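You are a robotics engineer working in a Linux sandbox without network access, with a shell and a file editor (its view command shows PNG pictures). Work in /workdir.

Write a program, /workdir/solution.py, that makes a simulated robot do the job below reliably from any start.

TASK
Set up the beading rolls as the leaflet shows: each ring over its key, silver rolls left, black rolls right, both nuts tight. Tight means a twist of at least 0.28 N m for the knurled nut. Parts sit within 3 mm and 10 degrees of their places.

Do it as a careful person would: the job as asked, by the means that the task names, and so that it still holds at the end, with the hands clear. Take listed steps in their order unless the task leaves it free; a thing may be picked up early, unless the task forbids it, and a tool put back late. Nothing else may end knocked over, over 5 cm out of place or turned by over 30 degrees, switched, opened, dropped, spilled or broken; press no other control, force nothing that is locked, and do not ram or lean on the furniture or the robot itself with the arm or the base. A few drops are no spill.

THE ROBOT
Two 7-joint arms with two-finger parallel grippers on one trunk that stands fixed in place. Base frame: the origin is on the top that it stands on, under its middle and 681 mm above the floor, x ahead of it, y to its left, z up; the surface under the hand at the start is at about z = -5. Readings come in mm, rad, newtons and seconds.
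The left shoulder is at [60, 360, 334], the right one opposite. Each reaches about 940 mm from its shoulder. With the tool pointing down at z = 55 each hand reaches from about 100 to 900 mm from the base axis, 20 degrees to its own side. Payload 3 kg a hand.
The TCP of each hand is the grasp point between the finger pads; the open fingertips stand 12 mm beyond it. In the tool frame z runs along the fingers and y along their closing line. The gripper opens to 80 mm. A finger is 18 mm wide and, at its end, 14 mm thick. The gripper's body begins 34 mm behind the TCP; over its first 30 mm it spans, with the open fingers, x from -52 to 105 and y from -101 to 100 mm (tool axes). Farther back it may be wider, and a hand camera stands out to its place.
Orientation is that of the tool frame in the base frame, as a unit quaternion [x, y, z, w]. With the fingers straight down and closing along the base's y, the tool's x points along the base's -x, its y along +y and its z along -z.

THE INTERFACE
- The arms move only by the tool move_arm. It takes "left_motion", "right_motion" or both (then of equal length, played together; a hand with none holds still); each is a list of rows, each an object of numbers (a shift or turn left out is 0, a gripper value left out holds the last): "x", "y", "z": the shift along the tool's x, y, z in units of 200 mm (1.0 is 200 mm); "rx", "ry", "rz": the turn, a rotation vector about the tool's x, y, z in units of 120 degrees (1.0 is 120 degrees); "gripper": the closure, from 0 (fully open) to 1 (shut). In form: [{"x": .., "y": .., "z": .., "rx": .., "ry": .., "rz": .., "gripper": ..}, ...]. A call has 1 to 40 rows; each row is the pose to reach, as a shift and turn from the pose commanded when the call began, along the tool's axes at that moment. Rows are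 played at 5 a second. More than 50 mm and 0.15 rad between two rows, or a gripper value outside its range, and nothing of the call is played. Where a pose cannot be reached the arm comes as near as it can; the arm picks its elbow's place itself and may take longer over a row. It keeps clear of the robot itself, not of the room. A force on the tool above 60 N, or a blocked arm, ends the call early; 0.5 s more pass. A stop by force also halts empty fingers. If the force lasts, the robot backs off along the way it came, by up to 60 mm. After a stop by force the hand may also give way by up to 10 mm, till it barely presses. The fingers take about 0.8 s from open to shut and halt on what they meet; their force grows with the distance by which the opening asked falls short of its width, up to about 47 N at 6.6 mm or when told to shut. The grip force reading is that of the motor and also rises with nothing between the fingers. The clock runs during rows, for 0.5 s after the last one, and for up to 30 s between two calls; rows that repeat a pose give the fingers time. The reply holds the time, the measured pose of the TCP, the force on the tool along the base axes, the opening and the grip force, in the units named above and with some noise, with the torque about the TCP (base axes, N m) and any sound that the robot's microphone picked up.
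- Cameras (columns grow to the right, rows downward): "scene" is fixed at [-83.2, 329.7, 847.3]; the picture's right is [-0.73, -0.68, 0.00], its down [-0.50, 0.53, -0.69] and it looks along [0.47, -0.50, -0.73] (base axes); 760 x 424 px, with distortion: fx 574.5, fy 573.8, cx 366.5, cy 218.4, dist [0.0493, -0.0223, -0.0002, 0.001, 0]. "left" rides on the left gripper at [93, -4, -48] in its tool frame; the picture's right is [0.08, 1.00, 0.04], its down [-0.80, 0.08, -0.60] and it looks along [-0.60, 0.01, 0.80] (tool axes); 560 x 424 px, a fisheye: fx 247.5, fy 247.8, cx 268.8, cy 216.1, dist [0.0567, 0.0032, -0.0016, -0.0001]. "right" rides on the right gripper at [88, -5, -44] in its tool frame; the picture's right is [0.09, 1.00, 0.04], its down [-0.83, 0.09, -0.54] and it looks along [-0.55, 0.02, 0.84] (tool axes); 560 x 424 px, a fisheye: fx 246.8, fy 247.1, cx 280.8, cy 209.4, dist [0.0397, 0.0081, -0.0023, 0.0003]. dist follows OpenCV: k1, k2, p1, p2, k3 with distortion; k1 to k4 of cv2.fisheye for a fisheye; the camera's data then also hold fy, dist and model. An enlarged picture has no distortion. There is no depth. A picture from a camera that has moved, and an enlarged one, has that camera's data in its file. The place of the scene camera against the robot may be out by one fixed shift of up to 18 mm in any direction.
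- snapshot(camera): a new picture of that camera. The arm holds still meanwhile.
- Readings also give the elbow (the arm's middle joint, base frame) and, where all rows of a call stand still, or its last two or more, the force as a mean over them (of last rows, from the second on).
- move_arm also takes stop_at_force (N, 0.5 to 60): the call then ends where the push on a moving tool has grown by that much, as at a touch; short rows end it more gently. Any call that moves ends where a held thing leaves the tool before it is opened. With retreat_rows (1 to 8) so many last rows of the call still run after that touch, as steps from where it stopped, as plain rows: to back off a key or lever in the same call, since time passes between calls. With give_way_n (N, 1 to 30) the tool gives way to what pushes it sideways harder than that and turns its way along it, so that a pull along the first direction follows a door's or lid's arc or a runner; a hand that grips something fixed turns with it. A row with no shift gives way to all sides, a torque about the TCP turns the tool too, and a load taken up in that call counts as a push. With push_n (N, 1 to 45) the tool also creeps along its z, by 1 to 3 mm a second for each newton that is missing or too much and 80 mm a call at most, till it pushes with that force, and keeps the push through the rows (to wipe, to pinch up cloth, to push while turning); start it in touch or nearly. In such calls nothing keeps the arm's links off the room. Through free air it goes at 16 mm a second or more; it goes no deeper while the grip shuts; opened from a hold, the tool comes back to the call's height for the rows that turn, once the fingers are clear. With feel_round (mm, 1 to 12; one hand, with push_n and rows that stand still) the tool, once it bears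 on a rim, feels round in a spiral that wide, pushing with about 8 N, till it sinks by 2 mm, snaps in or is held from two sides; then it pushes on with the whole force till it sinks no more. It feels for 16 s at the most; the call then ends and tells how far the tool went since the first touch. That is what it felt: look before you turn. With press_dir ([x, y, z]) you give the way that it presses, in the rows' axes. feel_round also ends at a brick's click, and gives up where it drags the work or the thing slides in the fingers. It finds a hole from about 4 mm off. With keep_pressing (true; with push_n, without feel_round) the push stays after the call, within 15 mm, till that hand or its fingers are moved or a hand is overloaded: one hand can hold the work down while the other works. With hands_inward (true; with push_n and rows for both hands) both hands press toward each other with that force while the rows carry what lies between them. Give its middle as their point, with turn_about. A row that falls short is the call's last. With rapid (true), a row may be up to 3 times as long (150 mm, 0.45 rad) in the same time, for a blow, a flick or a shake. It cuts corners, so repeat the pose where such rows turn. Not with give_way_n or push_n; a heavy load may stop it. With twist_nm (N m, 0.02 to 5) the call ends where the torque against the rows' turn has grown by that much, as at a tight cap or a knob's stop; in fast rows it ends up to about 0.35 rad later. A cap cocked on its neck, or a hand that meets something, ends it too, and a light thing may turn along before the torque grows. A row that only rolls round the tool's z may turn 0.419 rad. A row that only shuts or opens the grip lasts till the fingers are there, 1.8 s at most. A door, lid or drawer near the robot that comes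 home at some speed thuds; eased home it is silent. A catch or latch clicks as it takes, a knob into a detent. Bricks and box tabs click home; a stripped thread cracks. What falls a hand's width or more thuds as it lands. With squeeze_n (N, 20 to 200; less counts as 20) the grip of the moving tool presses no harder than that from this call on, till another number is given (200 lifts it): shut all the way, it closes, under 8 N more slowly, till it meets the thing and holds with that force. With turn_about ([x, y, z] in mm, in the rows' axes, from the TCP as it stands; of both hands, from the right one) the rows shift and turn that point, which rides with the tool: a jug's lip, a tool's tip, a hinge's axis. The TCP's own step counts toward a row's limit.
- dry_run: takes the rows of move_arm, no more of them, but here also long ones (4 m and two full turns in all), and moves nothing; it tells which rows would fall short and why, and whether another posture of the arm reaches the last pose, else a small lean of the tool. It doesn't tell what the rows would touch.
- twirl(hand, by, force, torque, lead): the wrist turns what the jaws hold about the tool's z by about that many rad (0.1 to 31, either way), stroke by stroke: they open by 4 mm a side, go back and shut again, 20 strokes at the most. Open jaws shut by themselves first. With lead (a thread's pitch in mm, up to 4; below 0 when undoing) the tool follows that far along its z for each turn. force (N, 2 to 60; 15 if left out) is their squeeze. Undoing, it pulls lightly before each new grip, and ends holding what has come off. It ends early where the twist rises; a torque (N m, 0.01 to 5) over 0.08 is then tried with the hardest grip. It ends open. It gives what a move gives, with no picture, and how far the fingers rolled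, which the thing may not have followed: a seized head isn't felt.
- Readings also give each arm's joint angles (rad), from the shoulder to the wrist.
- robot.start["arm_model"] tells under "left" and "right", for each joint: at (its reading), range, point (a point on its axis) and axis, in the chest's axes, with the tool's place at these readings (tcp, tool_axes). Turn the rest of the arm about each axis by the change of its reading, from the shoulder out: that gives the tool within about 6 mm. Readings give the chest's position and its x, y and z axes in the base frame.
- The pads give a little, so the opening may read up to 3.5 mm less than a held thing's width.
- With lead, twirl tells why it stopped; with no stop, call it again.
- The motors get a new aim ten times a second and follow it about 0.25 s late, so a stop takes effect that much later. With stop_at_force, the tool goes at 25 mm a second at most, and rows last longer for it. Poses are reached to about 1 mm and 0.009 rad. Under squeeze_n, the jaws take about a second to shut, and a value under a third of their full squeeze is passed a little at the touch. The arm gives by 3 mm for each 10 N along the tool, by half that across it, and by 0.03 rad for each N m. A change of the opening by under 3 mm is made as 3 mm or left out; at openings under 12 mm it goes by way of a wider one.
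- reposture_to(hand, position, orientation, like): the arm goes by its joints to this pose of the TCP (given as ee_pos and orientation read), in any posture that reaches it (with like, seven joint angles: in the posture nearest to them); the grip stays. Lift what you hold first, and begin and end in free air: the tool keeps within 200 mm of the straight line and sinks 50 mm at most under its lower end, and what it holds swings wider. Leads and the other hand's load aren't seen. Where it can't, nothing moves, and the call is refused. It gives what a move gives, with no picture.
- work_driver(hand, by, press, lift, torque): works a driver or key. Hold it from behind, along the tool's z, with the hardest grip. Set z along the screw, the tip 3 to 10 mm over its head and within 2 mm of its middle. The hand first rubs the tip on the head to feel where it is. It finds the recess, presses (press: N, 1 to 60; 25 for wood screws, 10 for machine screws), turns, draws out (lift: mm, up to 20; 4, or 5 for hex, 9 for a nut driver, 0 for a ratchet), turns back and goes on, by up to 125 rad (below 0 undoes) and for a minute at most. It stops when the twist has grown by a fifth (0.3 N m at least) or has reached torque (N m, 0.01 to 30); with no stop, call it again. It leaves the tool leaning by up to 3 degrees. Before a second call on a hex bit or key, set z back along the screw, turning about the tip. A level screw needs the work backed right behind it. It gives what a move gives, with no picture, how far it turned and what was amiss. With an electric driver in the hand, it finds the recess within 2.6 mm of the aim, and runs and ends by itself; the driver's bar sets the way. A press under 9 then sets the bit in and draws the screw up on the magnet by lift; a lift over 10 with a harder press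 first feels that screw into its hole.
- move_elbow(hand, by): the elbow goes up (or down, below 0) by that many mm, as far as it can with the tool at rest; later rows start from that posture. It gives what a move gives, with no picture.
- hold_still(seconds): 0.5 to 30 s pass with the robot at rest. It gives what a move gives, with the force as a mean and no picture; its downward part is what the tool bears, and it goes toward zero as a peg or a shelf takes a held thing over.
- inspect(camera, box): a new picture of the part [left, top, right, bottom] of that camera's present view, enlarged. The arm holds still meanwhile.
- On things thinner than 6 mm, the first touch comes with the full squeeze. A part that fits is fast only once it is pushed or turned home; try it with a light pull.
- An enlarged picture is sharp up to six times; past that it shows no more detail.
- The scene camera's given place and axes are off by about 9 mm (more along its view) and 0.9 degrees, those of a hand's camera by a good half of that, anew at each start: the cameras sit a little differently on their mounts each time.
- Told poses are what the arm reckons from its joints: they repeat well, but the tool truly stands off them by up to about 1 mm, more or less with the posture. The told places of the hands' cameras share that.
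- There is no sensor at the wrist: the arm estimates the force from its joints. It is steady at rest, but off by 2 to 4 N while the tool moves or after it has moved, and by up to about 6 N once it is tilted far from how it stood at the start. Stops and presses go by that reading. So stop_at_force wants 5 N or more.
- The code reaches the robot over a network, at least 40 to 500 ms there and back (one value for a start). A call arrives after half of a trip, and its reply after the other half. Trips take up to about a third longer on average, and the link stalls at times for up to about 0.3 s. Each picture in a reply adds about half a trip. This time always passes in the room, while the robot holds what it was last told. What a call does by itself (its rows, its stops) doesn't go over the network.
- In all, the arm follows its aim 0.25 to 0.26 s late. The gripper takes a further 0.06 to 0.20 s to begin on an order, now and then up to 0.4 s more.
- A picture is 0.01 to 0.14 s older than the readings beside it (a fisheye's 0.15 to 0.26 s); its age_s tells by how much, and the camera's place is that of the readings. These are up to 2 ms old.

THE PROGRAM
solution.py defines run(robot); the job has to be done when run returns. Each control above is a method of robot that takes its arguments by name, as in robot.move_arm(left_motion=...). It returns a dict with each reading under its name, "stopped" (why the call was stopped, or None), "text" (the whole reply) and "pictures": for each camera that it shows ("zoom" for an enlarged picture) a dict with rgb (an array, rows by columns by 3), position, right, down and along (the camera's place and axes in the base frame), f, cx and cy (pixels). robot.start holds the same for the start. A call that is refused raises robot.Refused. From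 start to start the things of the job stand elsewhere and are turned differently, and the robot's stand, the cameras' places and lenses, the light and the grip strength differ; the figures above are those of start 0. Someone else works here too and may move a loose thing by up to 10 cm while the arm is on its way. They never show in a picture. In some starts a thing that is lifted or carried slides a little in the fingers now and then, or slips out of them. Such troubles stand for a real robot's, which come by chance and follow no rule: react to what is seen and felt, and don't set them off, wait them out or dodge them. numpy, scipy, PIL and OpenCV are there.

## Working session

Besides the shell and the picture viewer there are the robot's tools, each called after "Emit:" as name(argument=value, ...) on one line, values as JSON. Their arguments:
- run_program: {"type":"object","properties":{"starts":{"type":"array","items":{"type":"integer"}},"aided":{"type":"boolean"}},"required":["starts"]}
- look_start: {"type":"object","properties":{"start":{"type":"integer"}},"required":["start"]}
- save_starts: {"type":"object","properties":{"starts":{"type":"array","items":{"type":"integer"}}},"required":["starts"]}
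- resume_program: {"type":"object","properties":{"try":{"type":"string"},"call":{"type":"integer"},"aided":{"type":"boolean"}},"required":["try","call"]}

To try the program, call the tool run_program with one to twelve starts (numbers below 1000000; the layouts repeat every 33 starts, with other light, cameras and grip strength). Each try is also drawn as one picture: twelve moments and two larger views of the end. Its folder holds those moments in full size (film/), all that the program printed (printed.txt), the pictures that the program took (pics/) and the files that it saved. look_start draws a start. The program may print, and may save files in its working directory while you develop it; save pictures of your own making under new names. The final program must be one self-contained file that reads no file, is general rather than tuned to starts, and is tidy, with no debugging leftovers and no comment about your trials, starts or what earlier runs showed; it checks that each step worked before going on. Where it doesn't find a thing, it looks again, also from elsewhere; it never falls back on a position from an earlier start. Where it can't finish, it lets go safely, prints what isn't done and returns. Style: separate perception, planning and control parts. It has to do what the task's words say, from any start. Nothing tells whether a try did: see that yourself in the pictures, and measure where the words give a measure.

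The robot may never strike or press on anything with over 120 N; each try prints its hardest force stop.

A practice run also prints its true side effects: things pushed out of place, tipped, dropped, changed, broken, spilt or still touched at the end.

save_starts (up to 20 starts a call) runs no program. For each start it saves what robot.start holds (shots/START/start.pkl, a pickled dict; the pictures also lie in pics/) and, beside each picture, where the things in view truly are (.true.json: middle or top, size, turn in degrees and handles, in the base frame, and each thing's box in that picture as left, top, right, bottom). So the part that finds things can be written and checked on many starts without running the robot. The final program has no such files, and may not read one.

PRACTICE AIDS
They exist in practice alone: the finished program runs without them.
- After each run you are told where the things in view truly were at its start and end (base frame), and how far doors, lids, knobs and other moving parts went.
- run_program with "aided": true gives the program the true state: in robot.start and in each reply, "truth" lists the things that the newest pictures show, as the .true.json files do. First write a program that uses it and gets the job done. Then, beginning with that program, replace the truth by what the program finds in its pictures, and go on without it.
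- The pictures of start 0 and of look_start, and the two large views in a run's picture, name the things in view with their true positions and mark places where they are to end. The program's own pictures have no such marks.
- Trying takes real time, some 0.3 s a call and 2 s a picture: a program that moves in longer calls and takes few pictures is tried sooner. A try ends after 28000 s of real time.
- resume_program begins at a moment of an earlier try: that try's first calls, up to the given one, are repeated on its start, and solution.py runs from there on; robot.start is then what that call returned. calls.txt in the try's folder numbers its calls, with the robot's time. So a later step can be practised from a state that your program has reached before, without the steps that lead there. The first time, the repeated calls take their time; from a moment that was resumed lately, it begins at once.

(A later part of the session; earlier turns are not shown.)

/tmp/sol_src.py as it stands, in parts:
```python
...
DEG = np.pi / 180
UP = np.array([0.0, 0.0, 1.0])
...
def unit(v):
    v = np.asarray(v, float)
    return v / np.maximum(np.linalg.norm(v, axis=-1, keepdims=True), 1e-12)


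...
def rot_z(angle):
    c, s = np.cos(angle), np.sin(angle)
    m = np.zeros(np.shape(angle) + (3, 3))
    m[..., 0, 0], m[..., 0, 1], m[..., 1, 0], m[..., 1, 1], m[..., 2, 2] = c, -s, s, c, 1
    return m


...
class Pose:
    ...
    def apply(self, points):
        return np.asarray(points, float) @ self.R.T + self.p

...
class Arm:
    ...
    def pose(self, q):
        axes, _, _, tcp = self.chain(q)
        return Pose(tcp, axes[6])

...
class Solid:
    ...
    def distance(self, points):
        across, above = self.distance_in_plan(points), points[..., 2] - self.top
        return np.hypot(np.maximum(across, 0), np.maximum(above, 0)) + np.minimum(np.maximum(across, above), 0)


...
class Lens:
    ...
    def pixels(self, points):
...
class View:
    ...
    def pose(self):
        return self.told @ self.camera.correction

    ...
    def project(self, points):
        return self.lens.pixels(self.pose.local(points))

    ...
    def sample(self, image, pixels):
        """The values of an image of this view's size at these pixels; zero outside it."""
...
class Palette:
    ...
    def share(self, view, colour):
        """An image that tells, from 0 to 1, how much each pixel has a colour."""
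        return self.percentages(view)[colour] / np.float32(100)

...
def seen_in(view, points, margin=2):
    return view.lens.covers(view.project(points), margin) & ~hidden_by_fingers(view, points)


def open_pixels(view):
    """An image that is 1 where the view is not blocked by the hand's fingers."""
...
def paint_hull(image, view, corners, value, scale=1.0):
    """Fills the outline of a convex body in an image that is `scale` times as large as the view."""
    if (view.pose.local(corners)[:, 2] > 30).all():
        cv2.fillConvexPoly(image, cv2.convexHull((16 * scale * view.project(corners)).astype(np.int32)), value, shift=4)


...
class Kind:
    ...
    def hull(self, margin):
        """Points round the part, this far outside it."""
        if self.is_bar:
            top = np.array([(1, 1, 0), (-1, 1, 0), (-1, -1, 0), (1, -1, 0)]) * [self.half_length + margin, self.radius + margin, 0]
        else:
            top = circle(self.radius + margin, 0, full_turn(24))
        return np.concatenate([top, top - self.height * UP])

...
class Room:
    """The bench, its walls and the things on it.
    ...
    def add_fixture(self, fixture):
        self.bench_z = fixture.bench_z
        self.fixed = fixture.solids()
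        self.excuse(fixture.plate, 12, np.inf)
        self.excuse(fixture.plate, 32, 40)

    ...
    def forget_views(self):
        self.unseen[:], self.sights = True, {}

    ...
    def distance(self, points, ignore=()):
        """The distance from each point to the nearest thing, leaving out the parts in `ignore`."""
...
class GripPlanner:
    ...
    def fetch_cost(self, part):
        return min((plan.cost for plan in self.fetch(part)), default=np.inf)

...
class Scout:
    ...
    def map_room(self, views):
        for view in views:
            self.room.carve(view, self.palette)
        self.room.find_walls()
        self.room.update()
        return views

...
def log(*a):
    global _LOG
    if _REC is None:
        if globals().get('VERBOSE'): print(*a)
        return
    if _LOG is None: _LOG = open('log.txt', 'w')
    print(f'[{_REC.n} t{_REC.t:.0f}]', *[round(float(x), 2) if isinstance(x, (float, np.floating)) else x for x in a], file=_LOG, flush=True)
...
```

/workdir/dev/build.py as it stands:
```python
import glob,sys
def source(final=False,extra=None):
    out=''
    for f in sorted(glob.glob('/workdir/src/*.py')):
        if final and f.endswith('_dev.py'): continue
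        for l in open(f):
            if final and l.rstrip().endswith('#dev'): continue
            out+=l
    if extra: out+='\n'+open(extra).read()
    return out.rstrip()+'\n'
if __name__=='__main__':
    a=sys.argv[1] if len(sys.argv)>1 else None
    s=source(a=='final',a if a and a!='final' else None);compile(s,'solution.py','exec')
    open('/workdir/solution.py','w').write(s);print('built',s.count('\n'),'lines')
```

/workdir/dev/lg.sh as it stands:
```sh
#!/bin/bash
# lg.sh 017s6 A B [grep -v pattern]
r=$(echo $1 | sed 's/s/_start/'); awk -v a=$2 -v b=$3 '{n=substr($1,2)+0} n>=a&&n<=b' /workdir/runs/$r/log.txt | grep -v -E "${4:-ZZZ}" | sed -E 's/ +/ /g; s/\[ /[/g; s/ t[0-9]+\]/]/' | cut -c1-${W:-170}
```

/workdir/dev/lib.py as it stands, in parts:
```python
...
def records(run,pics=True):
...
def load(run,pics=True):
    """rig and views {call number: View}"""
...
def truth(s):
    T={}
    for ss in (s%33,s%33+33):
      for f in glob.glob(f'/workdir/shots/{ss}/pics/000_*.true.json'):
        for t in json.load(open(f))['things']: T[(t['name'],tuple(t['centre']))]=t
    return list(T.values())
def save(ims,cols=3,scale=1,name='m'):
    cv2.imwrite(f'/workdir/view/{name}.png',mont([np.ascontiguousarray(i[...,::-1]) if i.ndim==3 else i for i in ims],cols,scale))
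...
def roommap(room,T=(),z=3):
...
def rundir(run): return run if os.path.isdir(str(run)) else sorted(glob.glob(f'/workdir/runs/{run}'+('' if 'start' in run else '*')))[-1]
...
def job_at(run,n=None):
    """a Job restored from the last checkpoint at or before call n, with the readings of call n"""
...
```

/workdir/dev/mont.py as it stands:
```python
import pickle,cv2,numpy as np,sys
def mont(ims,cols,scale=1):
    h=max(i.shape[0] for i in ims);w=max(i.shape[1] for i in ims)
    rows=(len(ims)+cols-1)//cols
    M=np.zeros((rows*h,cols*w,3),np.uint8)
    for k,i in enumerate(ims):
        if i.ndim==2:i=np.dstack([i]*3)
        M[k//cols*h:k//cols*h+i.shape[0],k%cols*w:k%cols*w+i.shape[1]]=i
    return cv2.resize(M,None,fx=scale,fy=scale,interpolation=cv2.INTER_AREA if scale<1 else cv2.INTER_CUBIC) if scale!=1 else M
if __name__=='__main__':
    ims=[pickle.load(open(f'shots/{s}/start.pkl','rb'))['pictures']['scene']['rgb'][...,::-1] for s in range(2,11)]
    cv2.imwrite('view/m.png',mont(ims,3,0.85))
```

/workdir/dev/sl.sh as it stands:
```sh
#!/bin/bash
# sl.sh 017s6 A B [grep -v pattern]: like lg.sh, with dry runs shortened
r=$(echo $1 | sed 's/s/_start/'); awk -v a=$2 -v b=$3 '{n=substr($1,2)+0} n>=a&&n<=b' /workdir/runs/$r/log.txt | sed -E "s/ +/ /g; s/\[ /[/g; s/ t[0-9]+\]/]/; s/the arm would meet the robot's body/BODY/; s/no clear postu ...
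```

View /workdir/runs/041_start105/film.png

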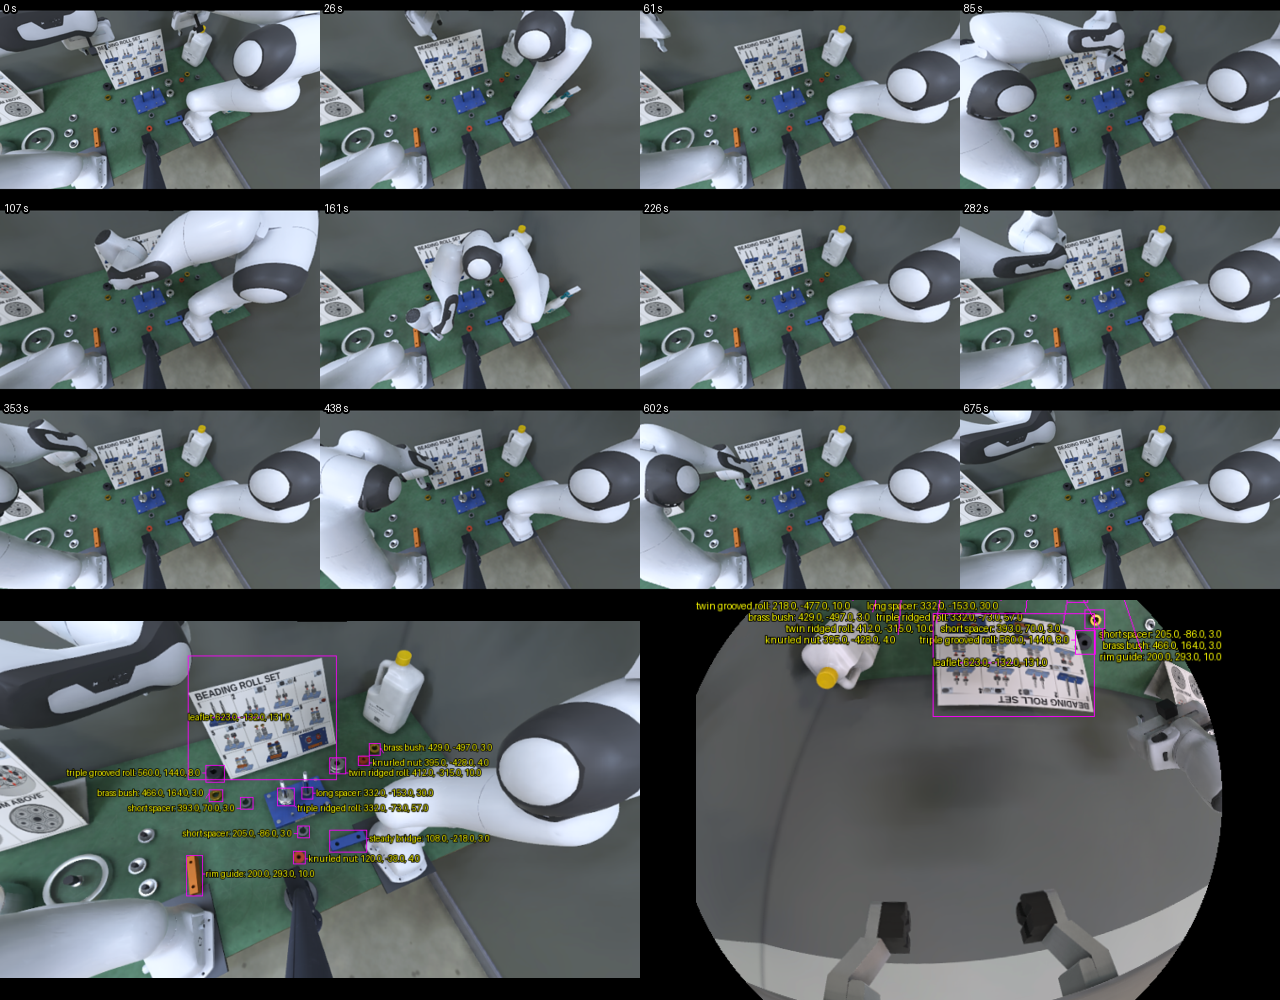

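```bash
cd /workdir; cat > /tmp/a.py <<'E'
exec(open('/workdir/dev/lib.py').read())
np.set_printoptions(precision=2,suppress=True)
for n,name,kw,r in records(rundir('041_start105'),False):
    if name=='move_arm' and 'asked' in (r.get('stopped') or '') and n<330:
        R=Rotation.from_quat(r['left_orientation']).as_matrix();F=np.array(r['left_ft_force']);T=np.array(r['left_wrist_torque'])
        print(n,np.array(r['left_ee_pos']),'x',R[:,0],F,T,'lever(tool)',np.cross(F,T)/(F@F)*1000@R)
job=job_at('041_start105',163)
T=truth(105)
print([t for t in T if t['name']=='leaflet'])
im=roommap(job.room,T,5)
print(im.shape)
save([im[:450,100:800]],1,1.6)
E
python3 /tmp/a.py; cat src/40_planner.py | head -120
```

```text
164 [560.4 143.   39.5] x [ 0.16  0.99 -0.01] [-0.9  1.7  2.3] [-0.19 -0.09  0.12] lever(tool) [-29.1   51.5  -44.15]
175 [560.8 144.2  54.9] x [-0.02  1.   -0.01] [-1.5  1.6  3.2] [-0.39 -0.25 -0.01] lever(tool) [-85.5   50.97 -65.22]
186 [559.9 143.9  53.2] x [-0.02  1.   -0.01] [-1.2  0.3  1.5] [ 0.05 -0.2  -0.05] lever(tool) [  2.01  75.62 -59.34]
222 [560.  143.   53.5] x [-0.01  1.   -0.01] [ 0.7  0.8 -0.7] [-0.03 -0.03 -0.01] lever(tool) [ 17.52 -17.64  -2.15]
233 [560.9 143.4  56.2] x [-0.02  1.   -0.  ] [-0.2  0.7  1.6] [-0.01 -0.18 -0.05] lever(tool) [ -9.71  81.76 -13.79]
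244 [560.8 142.9  54. ] x [-0.02  1.   -0.01] [-1.2  1.  -0.1] [-0.16 -0.19 -0.02] lever(tool) [  -4.59  -14.86 -158.44]
255 [560.5 141.5  54.3] x [-0.02  1.   -0.01] [0.5 0.6 0.4] [-0.09 -0.13 -0.27] lever(tool) [ 131.51 -140.34   12.4 ]
266 [560.7 143.3  55.7] x [-0.03  1.   -0.  ] [-0.6 -0.4  1.1] [ 0.05 -0.03  0.  ] lever(tool) [ 31.26  19.91 -21.98]
277 [561.4 142.9  53.2] x [-0.01  1.   -0.01] [-1.7  1.1  3.9] [-0.43 -0.27 -0.01] lever(tool) [-89.02  53.38 -46.51]
288 [561.4 143.3  54.7] x [-0.01  1.   -0.01] [-1.7 -0.4  1.1] [ 0.03 -0.19  0.06] lever(tool) [ 30.75  44.67 -78.32]
299 [560.  142.8  38.1] x [ 0.16  0.99 -0.01] [-1.2  0.3  1.3] [-0.19 -0.16  0.1 ] lever(tool) [-28.12  79.56 -76.67]
310 [561.2 142.8  53.7] x [-0.01  1.   -0.01] [-0.9 -1.   2.2] [-0.06 -0.05 -0.23] lever(tool) [-51.67  50.38   3.12]
321 [559.5 143.4  53.5] x [-0.02  1.    0.  ] [ 1.1  1.9 -1.4] [-0.24 -0.07  0.12] lever(tool) [ 29.7   19.61 -55.95]
[{'name': 'leaflet', 'centre': [622.0, -132.0, 130.0], 'size': [458.0, 208.0, 272.0], 'yaw': -89.0, 'tilt': 0, 'foot_top_z': [-5.0, 266.0], 'box': [56, 121, 343, 329]}]
(645, 1140, 3)
# ======================================================================================
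# Planning: room for the arms, and their postures
# ======================================================================================

HAND_BALLS = np.array(
    [(x, y, -46, 14) for x in (-8, 8) for y in np.linspace(-90, 90, 11)]
    + [(0, y, -78, 27) for y in np.linspace(-78, 78, 7)]
    + [(0, y, -118, 26) for y in (-78, -50, 50, 78)]
    + [(-41, y, z, 18) for y in (-10, 10) for z in (-55, -70)]
    + [(92, -2, -66, 27), (62, 0, -80, 11), (44, 0, -86, 11)]
    + [(0, 0, z, 48) for z in (-128, -160, -192, -222)], float)

ARM_BALLS = [
    (0, "shoulder", [(0, 70, 0, 62), (0, -70, 0, 62), (0, -35, -80, 62)]),
    (2, "shoulder", [(0, 0, 115, 72), (0, 0, 195, 62), (40, 30, 260, 62)]),
    (3, "elbow", [(0, 55, 0, 58), (0, -55, 0, 58), (-60, -20, 65, 62), (-82, 0, 140, 60)]),
    (4, "wrist", [(0, 10, -190, 58), (0, 65, -130, 45), (0, 90, -65, 42), (0, 80, 0, 55)]),
    (5, "wrist", [(0, 0, 0, 55), (-45, 0, 0, 50)])]
NEAR_SHOULDER, NEAR_WRIST = slice(0, 4), slice(-4, None)

KEPT_CLEAR = 101.0  # the robot keeps its hands this far from the axis of each pedestal
PARKED = np.array([0, -0.6, 0, 1.6, 0, 1.7, 0.0])
TRAVEL_GAP = 25.0
LEAST_SLACK = 0.03


def finger_balls(opening):
    half = opening / 2
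    return np.array([(x, s * (half + out), z, r) for s in (-1, 1) for x in (-3.5, 3.5)
                     for out, z, r in ((7, 5, 7.5), (7, -5, 7.5), (16, -17, 8), (20, -28, 8))], float)


def place_balls(balls, p, R):
    """The middles of balls, given in a frame, for a batch of poses of that frame."""
    return p[..., None, :] + balls[:, :3] @ np.swapaxes(R, -1, -2)


def distance_to_pedestal(shoulder, points, column_margin):
    return np.min([solid.distance(points) - margin
                   for solid, margin in zip(pedestal_solids(shoulder), (column_margin, 8, 24))], 0)


class Planner:
    """Chooses postures that keep an arm off the room, the other arm and itself."""

    def __init__(self, arms, room, joints_of):
        self.arms = arms
        self.room = room
        self.joints_of = joints_of
        self.resting = {hand: self.body_balls(hand, joints_of(hand)) for hand in HANDS}
        self.barred = {hand: [] for hand in HANDS}

    def arm_balls(self, hand, q):
        arm = self.arms[hand]
        axes, elbow, wrist, tcp = arm.chain(q)
        origins = {"shoulder": np.broadcast_to(arm.shoulder, elbow.shape), "elbow": elbow, "wrist": wrist}
        links = [(np.array(balls) * [1, arm.sense[0], 1, 1], origins[at], axes[i]) for i, at, balls in ARM_BALLS]
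        middles = np.concatenate([place_balls(*link) for link in links], -2)
        return middles, np.concatenate([link[0][:, 3] for link in links]), tcp, axes[6]

    def body_balls(self, hand, q):
        """A few large balls that hold the whole arm with its hand."""
        hand_balls = np.array([(0, 60, -65, 65), (0, -60, -65, 65), (0, 0, -25, 55), (85, 0, -66, 38),
                               (0, 0, -140, 60), (0, 0, -215, 55)], float)
        middles, radii, tcp, axes = self.arm_balls(hand, q)
        return np.concatenate([middles, place_balls(hand_balls, tcp, axes)], -2), np.r_[radii, hand_balls[:, 3]]

    def note_resting(self, hand):
        """Notes the posture in which an arm waits while the other one works."""
        self.resting[hand] = self.body_balls(hand, self.joints_of(hand))

    def distance_to_robot(self, hand, points):
        """The distance to the mast and to the other arm with its pedestal, less the margin that the robot keeps."""
        other = other_hand(hand)
        middles, radii = self.resting[other]
        square = (points ** 2).sum(-1)[..., None] - 2 * points @ middles.T + (middles ** 2).sum(-1)
        gaps = [(np.sqrt(np.maximum(square, 0)) - radii).min(-1) - 10]
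        gaps += [distance_to_pedestal(self.arms[other].shoulder, points, 30)]
        return np.minimum.reduce(gaps + [solid.distance(points) for solid in MAST_SOLIDS])

    def distance(self, hand, points, ignore=()):
        gap = np.minimum(self.room.distance(points, ignore), self.distance_to_robot(hand, points))
        return np.minimum(gap, distance_to_pedestal(self.arms[hand].shoulder, points, 8))

    def pedestal_gap(self, p, R, balls):
        """How far balls that ride with the tool stay out of what the robot keeps clear, less so for the camera."""
        middles = place_balls(balls, p, R)[..., None, :2] - [arm.shoulder[:2] for arm in self.arms.values()]
        radii = balls[:, 3] - 7 * (balls[:, 0] > 80) + 6 * (balls[:, 2] > -10)
        return (np.linalg.norm(middles, axis=-1).min(-1) - radii).min(-1) - KEPT_CLEAR

    def tool_gap(self, hand, p, R, balls, ignore=()):
        """The room round balls that ride with the tool, for a batch of tool poses."""
        return (self.distance(hand, place_balls(balls, p, R), ignore) - balls[:, 3]).min(-1)

    def arm_gap(self, hand, q):
        """The room round the links of an arm, and between its hand and its shoulder."""
        middles, radii, tcp, axes = self.arm_balls(hand, q.reshape(-1, 7))
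        outer = np.minimum(self.room.distance(middles[:, 4:]), self.distance_to_robot(hand, middles[:, 4:]))
        wrist = self.distance(hand, middles[:, NEAR_WRIST]) - radii[NEAR_WRIST]
        far = np.concatenate([middles[:, NEAR_WRIST], place_balls(HAND_BALLS[22:], tcp, axes)], 1)
        far_radii = np.r_[radii[NEAR_WRIST], HAND_BALLS[22:, 3]]
        own = np.linalg.norm(far[:, :, None] - middles[:, None, NEAR_SHOULDER], axis=-1)
        own = (own - far_radii[:, None] - radii[NEAR_SHOULDER]).min((1, 2))
        return np.minimum.reduce([(outer - radii[4:]).min(-1), wrist.min(-1), own + 10]).reshape(q.shape[:-1])

    def course(self, hand, q, then):
        """The postures that follow from q through the poses `then`, and the greatest strain on the way."""
        arm, stages, sound = self.arms[hand], [q], True
        for p, R in then:
            stages.append(arm.follow(stages[-1], p, R))
            sound &= (np.linalg.norm(arm.chain(stages[-1])[3] - p, axis=-1) < 1) & (np.abs(stages[-1] - stages[-2]).max(-1) < 0.6)
        stages = np.array(stages)
        return stages, np.where(sound & (arm.slack(stages).min(0) > LEAST_SLACK), arm.strain(stages).max(0), np.inf)

    def crowding(self, hand, stages):
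        gap = self.arm_gap(hand, stages).min(0)
        return np.where(gap > 8, 4 * np.exp(-np.maximum(gap, 0) / 20), np.inf)

    def posture_cost(self, hand, q, then=()):
        """How awkward postures are, with those in the poses `then` that follow; infinite if they won't do."""
```

View /workdir/view/m.png

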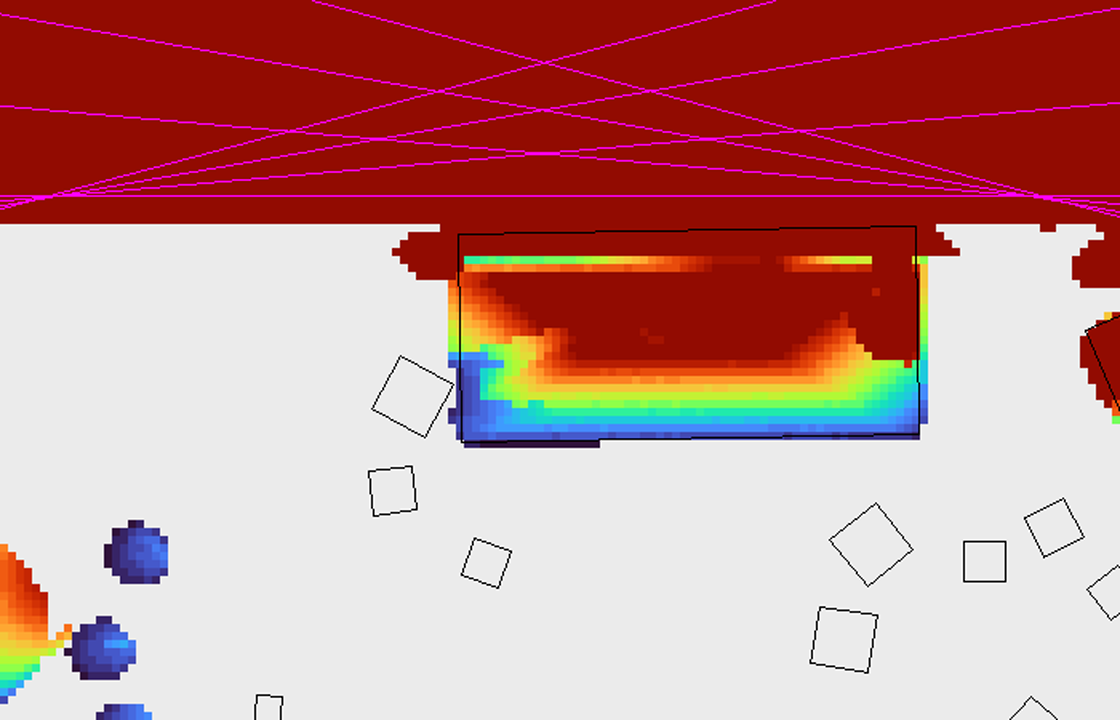

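```bash
cd /workdir; grep -n "def paint_hull" -A8 src/*.py; grep -n "def hull" -A10 src/*.py; grep -n "def sample" -A10 src/20*.py;  grep -n "^def segment" -A6 src/*.py; cat dev/p1.py; cat dev/ed.py; cat src/95_dev.py; nproc; free -g; df -h /workdir | tail -1
```

```text
src/22_image.py:74:def paint_hull(image, view, corners, value, scale=1.0):
src/22_image.py-75-    """Fills the outline of a convex body in an image that is `scale` times as large as the view."""
src/22_image.py-76-    if (view.pose.local(corners)[:, 2] > 30).all():
src/22_image.py-77-        cv2.fillConvexPoly(image, cv2.convexHull((16 * scale * view.project(corners)).astype(np.int32)), value, shift=4)
src/22_image.py-78-
src/22_image.py-79-
src/22_image.py-80-def bench_grid(x_range, y_range, z, pitch):
src/22_image.py-81-    x, y = np.meshgrid(np.arange(*x_range, pitch), np.arange(*y_range, pitch), indexing="ij")
src/22_image.py-82-    return np.stack([x, y, np.full(x.shape, z)], -1).astype(float)
src/26_parts.py:44:    def hull(self, margin):
src/26_parts.py-45-        """Points round the part, this far outside it."""
src/26_parts.py-46-        if self.is_bar:
src/26_parts.py-47-            top = np.array([(1, 1, 0), (-1, 1, 0), (-1, -1, 0), (1, -1, 0)]) * [self.half_length + margin, self.radius + margin, 0]
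src/26_parts.py-48-        else:
src/26_parts.py-49-            top = circle(self.radius + margin, 0, full_turn(24))
src/26_parts.py-50-        return np.concatenate([top, top - self.height * UP])
src/26_parts.py-51-
src/26_parts.py-52-    @property
src/26_parts.py-53-    def bodies(self):
src/26_parts.py-54-        """The corners of the convex pieces that the part is made of."""
83:    def sample(self, image, pixels):
84-        """The values of an image of this view's size at these pixels; zero outside it."""
85-        flat = np.clip(pixels, -5, 5000).reshape(-1, 2).astype(np.float32)
86-        padded = np.zeros((-(-len(flat) // 1024) * 1024, 2), np.float32)
87-        padded[:len(flat)] = flat
88-        values = cv2.remap(image, padded.reshape(-1, 1024, 2), None, cv2.INTER_LINEAR).astype(np.float32, copy=False)
89-        return values.reshape((len(padded),) + image.shape[2:])[:len(flat)].reshape(pixels.shape[:-1] + image.shape[2:])
90-
91-
src/10_geometry.py:87:def segment(a, b, count, trim=0.0):
src/10_geometry.py-88-    return np.array(a, float) + np.linspace(trim, 1 - trim, count)[:, None] * np.subtract(b, a)
src/10_geometry.py-89-
src/10_geometry.py-90-
src/10_geometry.py-91-class Arm:
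src/10_geometry.py-92-    """Kinematics of one arm. Its joints turn about z, y, z, y, z, y, z; postures may come in batches."""
src/10_geometry.py-93-
exec(open('/workdir/dev/lib.py').read())
import re,time
# plan costs for all parts after a survey, room rebuilt from the views
for run in sys.argv[1:]:
    run=rundir(run.replace('s','_start'));L=open(run+'/log.txt').read();n=int(re.search(r'\[(\d+) t\d+\] survey done',L)[1])
    N=sorted(int(re.search(r'state(\d+)',f)[1]) for f in glob.glob(run+'/state*.gz'));job=job_at(run,N[0]);rig,V=load(run,set(range(n+1)))
    for v in V.values(): v.camera=job.rig.cameras[v.hand]
    r=job.room;r.excused_below=Room([a.shoulder for a in rig.arms.values()]).excused_below;r.add_fixture(job.scout.fixture);r.forget_views();job.scout.map_room(V.values());o=''
    for s in job.open_seats:
        P=[p for p in r.loose if p.kind==s.kind]
        if not P: o+=' none';continue
        d=[((job.grips.direct(p,s) or [Approach(0,0,0,99,0)])[0].cost,i) for i,p in enumerate(P)];c,i=min(d)
        o+=f' {c:.1f}'
        if c>5.5: f,i=min(((job.grips.fetch(p) or [Approach(0,0,0,99,0)])[0].cost,i) for i,p in enumerate(P));o+=f'/{f:.1f}'
        r.loose.remove(P[i]);r.mounted.append(Part(s.kind,s.pose))
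    print(run[-8:],o);cv2.imwrite(f'/tmp/rm{run.split("start")[1]}.png',roommap(r,truth(int(run.split('start')[1])))[...,::-1])
def sub(f,*pairs):
    import glob
    f=glob.glob('/workdir/src/'+f+'*')[0];s=open(f).read()
    for a,b in pairs:
        if isinstance(a,tuple): i=s.index(a[0]);j=s.index(a[1],i) if a[1] else len(s);s=s[:i]+b+s[j:]
        else: assert a in s,(f,a);s=s.replace(a,b)
    open(f,'w').write(s)
import gzip as _gz, pickle as _pk, time as _time, traceback as _tb
np.set_printoptions(precision=2, suppress=True, linewidth=200)
_LOG = None
_REC = None
def log(*a):
    global _LOG
    if _REC is None:
        if globals().get('VERBOSE'): print(*a)
        return
    if _LOG is None: _LOG = open('log.txt', 'w')
    print(f'[{_REC.n} t{_REC.t:.0f}]', *[round(float(x), 2) if isinstance(x, (float, np.floating)) else x for x in a], file=_LOG, flush=True)
class Recorder:
    def __init__(s, robot):
        global _REC
        s._r = robot; s.start = robot.start; s.Refused = robot.Refused; s.n = 0; s.t = 0; s.truth = robot.start.get('truth')
        s.f = open('rec.pkl', 'wb'); s.dump('start', {}, robot.start); _REC = s
    def dump(s, name, kw, r):
        r = dict(r); r['pictures'] = {c: {k: (v if k != 'rgb' else cv2.imencode('.png', v)[1]) for k, v in p.items()} for c, p in r.get('pictures', {}).items()}
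        _pk.dump((s.n, name, kw, r), s.f); s.f.flush()
    def __getattr__(s, name):
        def f(**kw):
            s.n += 1
            try: r = getattr(s._r, name)(**kw)
            except s.Refused as e:
                log('REFUSED', name, e); s.dump(name, kw, {'refused': str(e)}); raise
            s.t = r.get('t', s.t); s.truth = r.get('truth', s.truth); s.dump(name, kw, r)
            extra = {k: v for k, v in r.items() if not k.startswith(('left_', 'right_', 'chest', 'head', 'left joints', 'right joints')) and k not in ('t', 'text', 'pictures', 'truth', 'stops so far') and not k.startswith(('stopped ', 'hardest press')) and v}
            if extra.get('stopped'): extra['stopped'] = extra['stopped'].split('; the commanded')[0]
            if extra and name != 'inspect': log('   ', name, extra)
            return r
        return f
def after_survey(job, views):
    F = job.scout.fixture; log('survey done', len(views), F.pose.p, F.scale, F.stretch, 'cpu', _time.process_time())
    _pk.dump((F.pose.p, F.pose.R, F.scale, F.stretch, {h: (c.correction.p, c.correction.R) for h, c in job.rig.cameras.items()}), open('cal.pkl', 'wb'))
def checkpoint(job):
    log('=== SEAT', job.open_seats[0].name, 'cpu', _time.process_time())
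    if _REC is None: return
    F = job.scout.fixture; r = job.room; P = lambda L: [(p.kind.name, p.pose.p, p.pose.R, p.measured) for p in L]
    _pk.dump(dict(F=(F.pose.p, F.pose.R, F.scale, F.stretch), cams={h: (c.correction.p, c.correction.R, c.told_mount.p, c.told_mount.R, vars(c.lens)) for h, c in job.rig.cameras.items()}, arms={h: vars(a) for h, a in job.rig.arms.items()},
        pal=vars(job.scout.palette), unseen=np.packbits(r.unseen), sights={k: ((a * 250).astype(np.uint8), b) for k, (a, b) in r.sights.items()}, exc=r.excused_below, walls=r.walls, loose=P(r.loose), mounted=P(r.mounted), left=len(job.open_seats)), _gz.open(f'state{_REC.n}.gz', 'wb', 4))
def restore(job, S):
    F = job.scout.fixture = Fixture(Pose(*S['F'][:2]), *S['F'][2:]); r = job.room; K = {k.name: k.sized(F) for k in KINDS}; P = lambda L: [Part(K[n], Pose(p, R), 1, m, fallen=R[2,2]<.999) for n, p, R, m in L]
    for h, c in job.rig.cameras.items(): c.correction = Pose(*S['cams'][h][:2]); c.told_mount = Pose(*S['cams'][h][2:4]); c.doubt = 1.5
    job.scout.palette = Palette.__new__(Palette); vars(job.scout.palette).update(S['pal']); r.add_fixture(F)
    r.unseen = np.unpackbits(S['unseen'])[:r.unseen.size].reshape(r.unseen.shape) > 0; r.sights = {k: (a.astype(np.float32) / 250, b) for k, (a, b) in S['sights'].items()}; r.excused_below = S['exc']; r.walls = S['walls']; r.loose = P(S['loose']); r.mounted = P(S['mounted']); r.update()
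    for h in HANDS: job.mover.planner.resting[h] = job.mover.planner.body_balls(h, PARKED)
    job.fitter = Fitter(job.mover, job.grips, F); job.open_seats = leaflet_seats(F)[-S['left']:]
if 'run' in globals():
    _run = run
    def run(robot):
        t = _time.time(); _run(Recorder(robot)); log('real', _time.time() - t, 'cpu', _time.process_time())
2
               total        used        free      shared  buff/cache   available
Mem:               3           0           3           0           0           3
Swap:              0           0           0
/dev/vda        252G  7.2G   74G   9% /
```

```bash
cd /workdir; W=230 dev/sl.sh 041s124 335 400 | head -50
```

```text
[335] measure knurled nut [0.77 -0.41 0.01] dz 0.01 dyaw 0.0 q 0.78
[337] grasp -0.63
[338] approach right [329.47 21.41 171.98] cost 0.12 [0.75 -0.07 0.21 2.48 0.02 0.74 -1.94]
[340] way right 12 [[383, 239, 78], [368, 177, 148], [331, 26, 222], [329, 21, 218]] off 0.03 [-0.76 0.43 1.71 2.44 -0.58 0.85 -1.51]
[342] held [0.3 0.25 0.34] [-0.05 0.13 -0. ] q 0.77
[342] tip [0.83 -0.56 0. ] 0.97
[344] move_arm  row 12 (right hand): the force on the tool changed by as much as was asked'}
[345] move_arm  row 3 (right hand): it sank and bears again, or is held from two sides', 'the right tool went since the first touch': [0.0, 0.0, -0.2]}
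[345] nut on tip [0.37 0.05 9.78] [-2.7 -9.5 7.2] [-0.59 0.4 1.52 2.47 -0.61 0.75 -1.5 ]
[346] twirl {'stopped': 'the force on the tool passed its limit at 75 N (the readings are from after the stop)', 'fingers rolled': 3.473, 'strokes': 5}
[346] twirl [-1.31 2.01 17.88] [0. -0.7 0.2] 38.3
[350] move_arm  row 2 (right hand): the force on the tool passed its limit at 60 N (the readings are from after the stop)'}
[350] stroke -2.4 0.36 True 0.05 0 [11.3 -1.6 4.5] [0.21 0.77 0.03]
[354] stroke -0.7 0.36 False 0.7 0 [2.2 -6. 8.7] [0.8 0.87 0.12]
[358] stroke -2.4 0.36 False 2.39 0 [-8.9 -6.7 11.9] [0.64 -0.94 0.09]
[362] stroke -2.4 0.36 False 2.4 0 [-1.4 0.7 3.3] [-0.19 0.04 0.17]
[366] stroke -2.4 0.36 False 2.4 0 [0.8 2.3 2.6] [0.06 0.31 -0.02]
[370] stroke -2.4 0.36 False 2.4 0 [-0.5 1.8 6. ] [-0.09 0.13 0.09]
[374] stroke -2.4 0.36 False 2.41 0 [-0.4 2.5 3.7] [-0.04 0.23 0.08]
[378] stroke -2.4 0.36 False 2.41 0 [-1. 2.5 0.9] [0.08 -0.04 -0.01]
[382] stroke -2.4 0.36 False 2.4 0 [-0.5 -2.7 4.6] [0.17 0.03 0.14]
[386] stroke -2.4 0.36 False 2.4 0 [-3.9 0.4 3.6] [-0.04 -0.15 0.11]
[390] stroke -2.4 0.36 False 2.4 0 [-3.4 -5.5 6.1] [0.72 -0.35 0. ]
[394] stroke -2.4 0.36 False 2.4 0 [-0.5 2.9 2.6] [-0.1 0.53 0.1 ]
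[398] stroke -2.4 0.36 False 2.4 0 [1. -0.2 1.5] [0.07 0.17 0.06]
```

```bash
cd /workdir; cat > dev/cv.py <<'E'
exec(open('/workdir/dev/lib.py').read())
import re,time
MODE=0
def carve(self, view, palette):
        mat = cv2.medianBlur((palette.share(view, "mat") > 0.5).astype(np.uint8), 5);m0=mat.copy()
        for part in self.loose:
            if MODE==0: paint_hull(mat, view, part.pose.apply(part.kind.hull(4)), 1)
            if MODE==1:
                rim=part.pose.apply(part.kind.hull(6));rim=rim[view.sample(m0,view.project(rim))>0]
                if len(rim)>2: paint_hull(mat,view,rim,1)
        mat[open_pixels(view) < 0.5] = 0
        mat[[0, -1]] = mat[:, [0, -1]] = 0
        inside = cv2.distanceTransform(mat, cv2.DIST_L2, 3) / view.lens.focal[0]
        def shows_mat(points):
            local = view.pose.local(points)
            return view.sample(inside, view.lens.pixels(local)) * local[..., 2] > 0.6 * self.CELL
        self.unseen[self.unseen] = ~shows_mat(self.cells[self.unseen])
        ground = self.cells[:, :, 0]
        steepness = unit(view.pose.p - ground)[..., 2] * seen_in(view, ground, 8)
        self.sights[tuple(view.told.p)] = steepness.astype(np.float32), shows_mat(ground)
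Room.carve=carve
for run in sys.argv[1:]:
    run=rundir(run);s=int(run.split('start')[1]);L=open(run+'/log.txt').read();n=int(re.search(r'\[(\d+) t\d+\] survey done',L)[1])
    N=sorted(int(re.search(r'state(\d+)',f)[1]) for f in glob.glob(run+'/state*.gz'));job=job_at(run,N[0]);rig,V=load(run,set(range(n+1)))
    for v in V.values(): v.camera=job.rig.cameras[v.hand]
    t=[t for t in truth(s) if t['name']=='leaflet'][0];out=run[-12:];C=[]
    u,w=np.meshgrid(np.linspace(-.5,.5,60),np.linspace(0.1,.95,30));d=rot_z(t['yaw']*DEG)
    P=np.array(t['centre'])+u[...,None]*t['size'][0]*d[:,0]+(w[...,None]*.82-.5)*t['size'][1]*d[:,1]+(w[...,None]-.5)*t['size'][2]*UP
    for MODE in (0,1,2):
        r=job.room;r.excused_below=Room([a.shoulder for a in rig.arms.values()]).excused_below;r.add_fixture(job.scout.fixture);r.forget_views();job.scout.map_room(V.values())
        out+=f' | {r.distance(P.reshape(-1,3)).max():.0f}';C.append([job.grips.fetch_cost(p) for p in r.loose])
    C=np.array(C).T;print(out,[(p.kind.name[:8],*c.round(1).tolist()) for p,c in zip(r.loose,C) if not np.ptp(c)<1],flush=True)
E
(timeout 560 python3 dev/cv.py runs/041_* runs/038_* > /tmp/cv1.txt 2>&1 &) ; timeout 560 python3 dev/cv.py runs/040_* runs/036_* > /tmp/cv2.txt 2>&1; sleep 10; cat /tmp/cv1.txt /tmp/cv2.txt
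```

```text
041_start105 | 25 | 2 | 2 [('rim guid', 2.8, 4.4, 4.4), ('triple g', 1.5, 2.5, 2.8)]
041_start110 | 2 | 2 | 2 []
041_start112 | 2 | 2 | 2 [('rim guid', 6.0, 6.0, 7.2)]
041_start115 | 0 | 0 | 0 []
041_start120 | 1 | 1 | 1 [('knurled ', 0.3, 0.3, 2.4), ('short sp', 0.6, 0.6, 2.3), ('steady b', 0.4, 0.4, 4.4), ('knurled ', 1.1, 1.1, 2.1), ('brass bu', 1.2, 1.2, 2.7)]
041_start121 | 1 | 1 | 1 [('rim guid', 1.4, 1.4, 2.8)]
numpy/_core/_methods.py:235: RuntimeWarning: invalid value encountered in subtract
  return um.subtract(
041_start122 | 0 | 0 | 0 [('brass bu', inf, inf, inf)]
041_start124 | 2 | 2 | 2 []
038_start100 | 9 | 2 | 2 [('short sp', inf, inf, inf)]
038_start101 | 2 | 2 | 2 []
038_start102 | 1 | 1 | 1 [('knurled ', 3.5, 3.5, 7.1), ('brass bu', 0.6, 0.6, 2.3), ('steady b', 1.0, 1.0, 3.9), ('short sp', 1.2, 1.2, 3.6), ('rim guid', 0.9, 0.9, 2.4), ('triple r', 0.9, 0.9, 3.0)]
038_start113 | 3 | 3 | 3 [('rim guid', 1.6, 1.6, 3.3)]
038_start114 | 0 | 0 | 0 [('brass bu', inf, inf, inf), ('long spa', 1.2, 1.2, 5.9), ('steady b', 1.1, 1.1, 7.5), ('triple g', 4.0, 4.0, inf)]
Traceback (most recent call last):
  File "/workdir/dev/cv.py", line 26, in <module>
    t=[t for t in truth(s) if t['name']=='leaflet'][0];out=run[-12:];C=[]
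      ~~~~~~~~~~~~~~~~~~~~~~~~~~~~~~~~~~~~~~~~~~~~~^^^
IndexError: list index out of range
040_start103 | 2 | 2 | 2 [('steady b', 0.4, 0.4, 3.8), ('short sp', 2.9, 2.9, 4.3), ('brass bu', 0.4, 0.4, 2.2)]
040_start104 | 13 | 1 | 1 []
040_start106 | 2 | 2 | 2 [('knurled ', 5.1, 5.1, 6.7), ('rim guid', 6.4, 6.4, 25.9)]
040_start108 | 4 | 1 | 1 []
040_start110 | 2 | 2 | 2 []
040_start111 | 15 | 0 | 0 []
040_start134 | 2 | 2 | 2 []
040_start147 | 2 | 2 | 2 [('triple g', 1.7, 1.7, 4.5)]
/036_start30 | 2 | 2 | 2 []
/036_start31 | 2 | 2 | 2 []
/036_start43 | 1 | 1 | 1 []
/036_start50 | 1 | 1 | 1 []
/036_start65 | 0 | 0 | 0 [('brass bu', 1.0, 1.0, 2.3), ('rim guid', 0.4, 0.4, 1.7), ('brass bu', 7.6, 7.7, inf), ('long spa', 6.4, inf, inf), ('short sp', 2.4, 2.4, inf), ('steady b', 1.7, 1.7, inf), ('triple g', 7.4, 7.4, 6.1)]
/036_start74 | 6 | 1 | 1 []
/036_start84 | 9 | 2 | 2 []
```

```bash
cd /workdir; sed '/^for run in/,$d' dev/cv.py > /tmp/cv0.py; cat >> /tmp/cv0.py <<'E'
run=rundir('036_start65');s=65;L=open(run+'/log.txt').read();n=int(re.search(r'\[(\d+) t\d+\] survey done',L)[1])
N=sorted(int(re.search(r'state(\d+)',f)[1]) for f in glob.glob(run+'/state*.gz'));job=job_at(run,N[0]);rig,V=load(run,set(range(n+1)))
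for v in V.values(): v.camera=job.rig.cameras[v.hand]
ims=[]
for MODE in (0,1):
    r=job.room;r.excused_below=Room([a.shoulder for a in rig.arms.values()]).excused_below;r.add_fixture(job.scout.fixture);r.forget_views();job.scout.map_room(V.values())
    ims.append(roommap(r,truth(s),4)[100:,100:700])
print([(p.kind.name,p.pose.p.round()) for p in r.loose if 'long' in p.kind.name])
save(ims,2,1)
E
python3 /tmp/cv0.py
```

```text
[('long spacer', array([401.,  24.,  16.])), ('long spacer', array([ 359., -317.,   16.]))]
```

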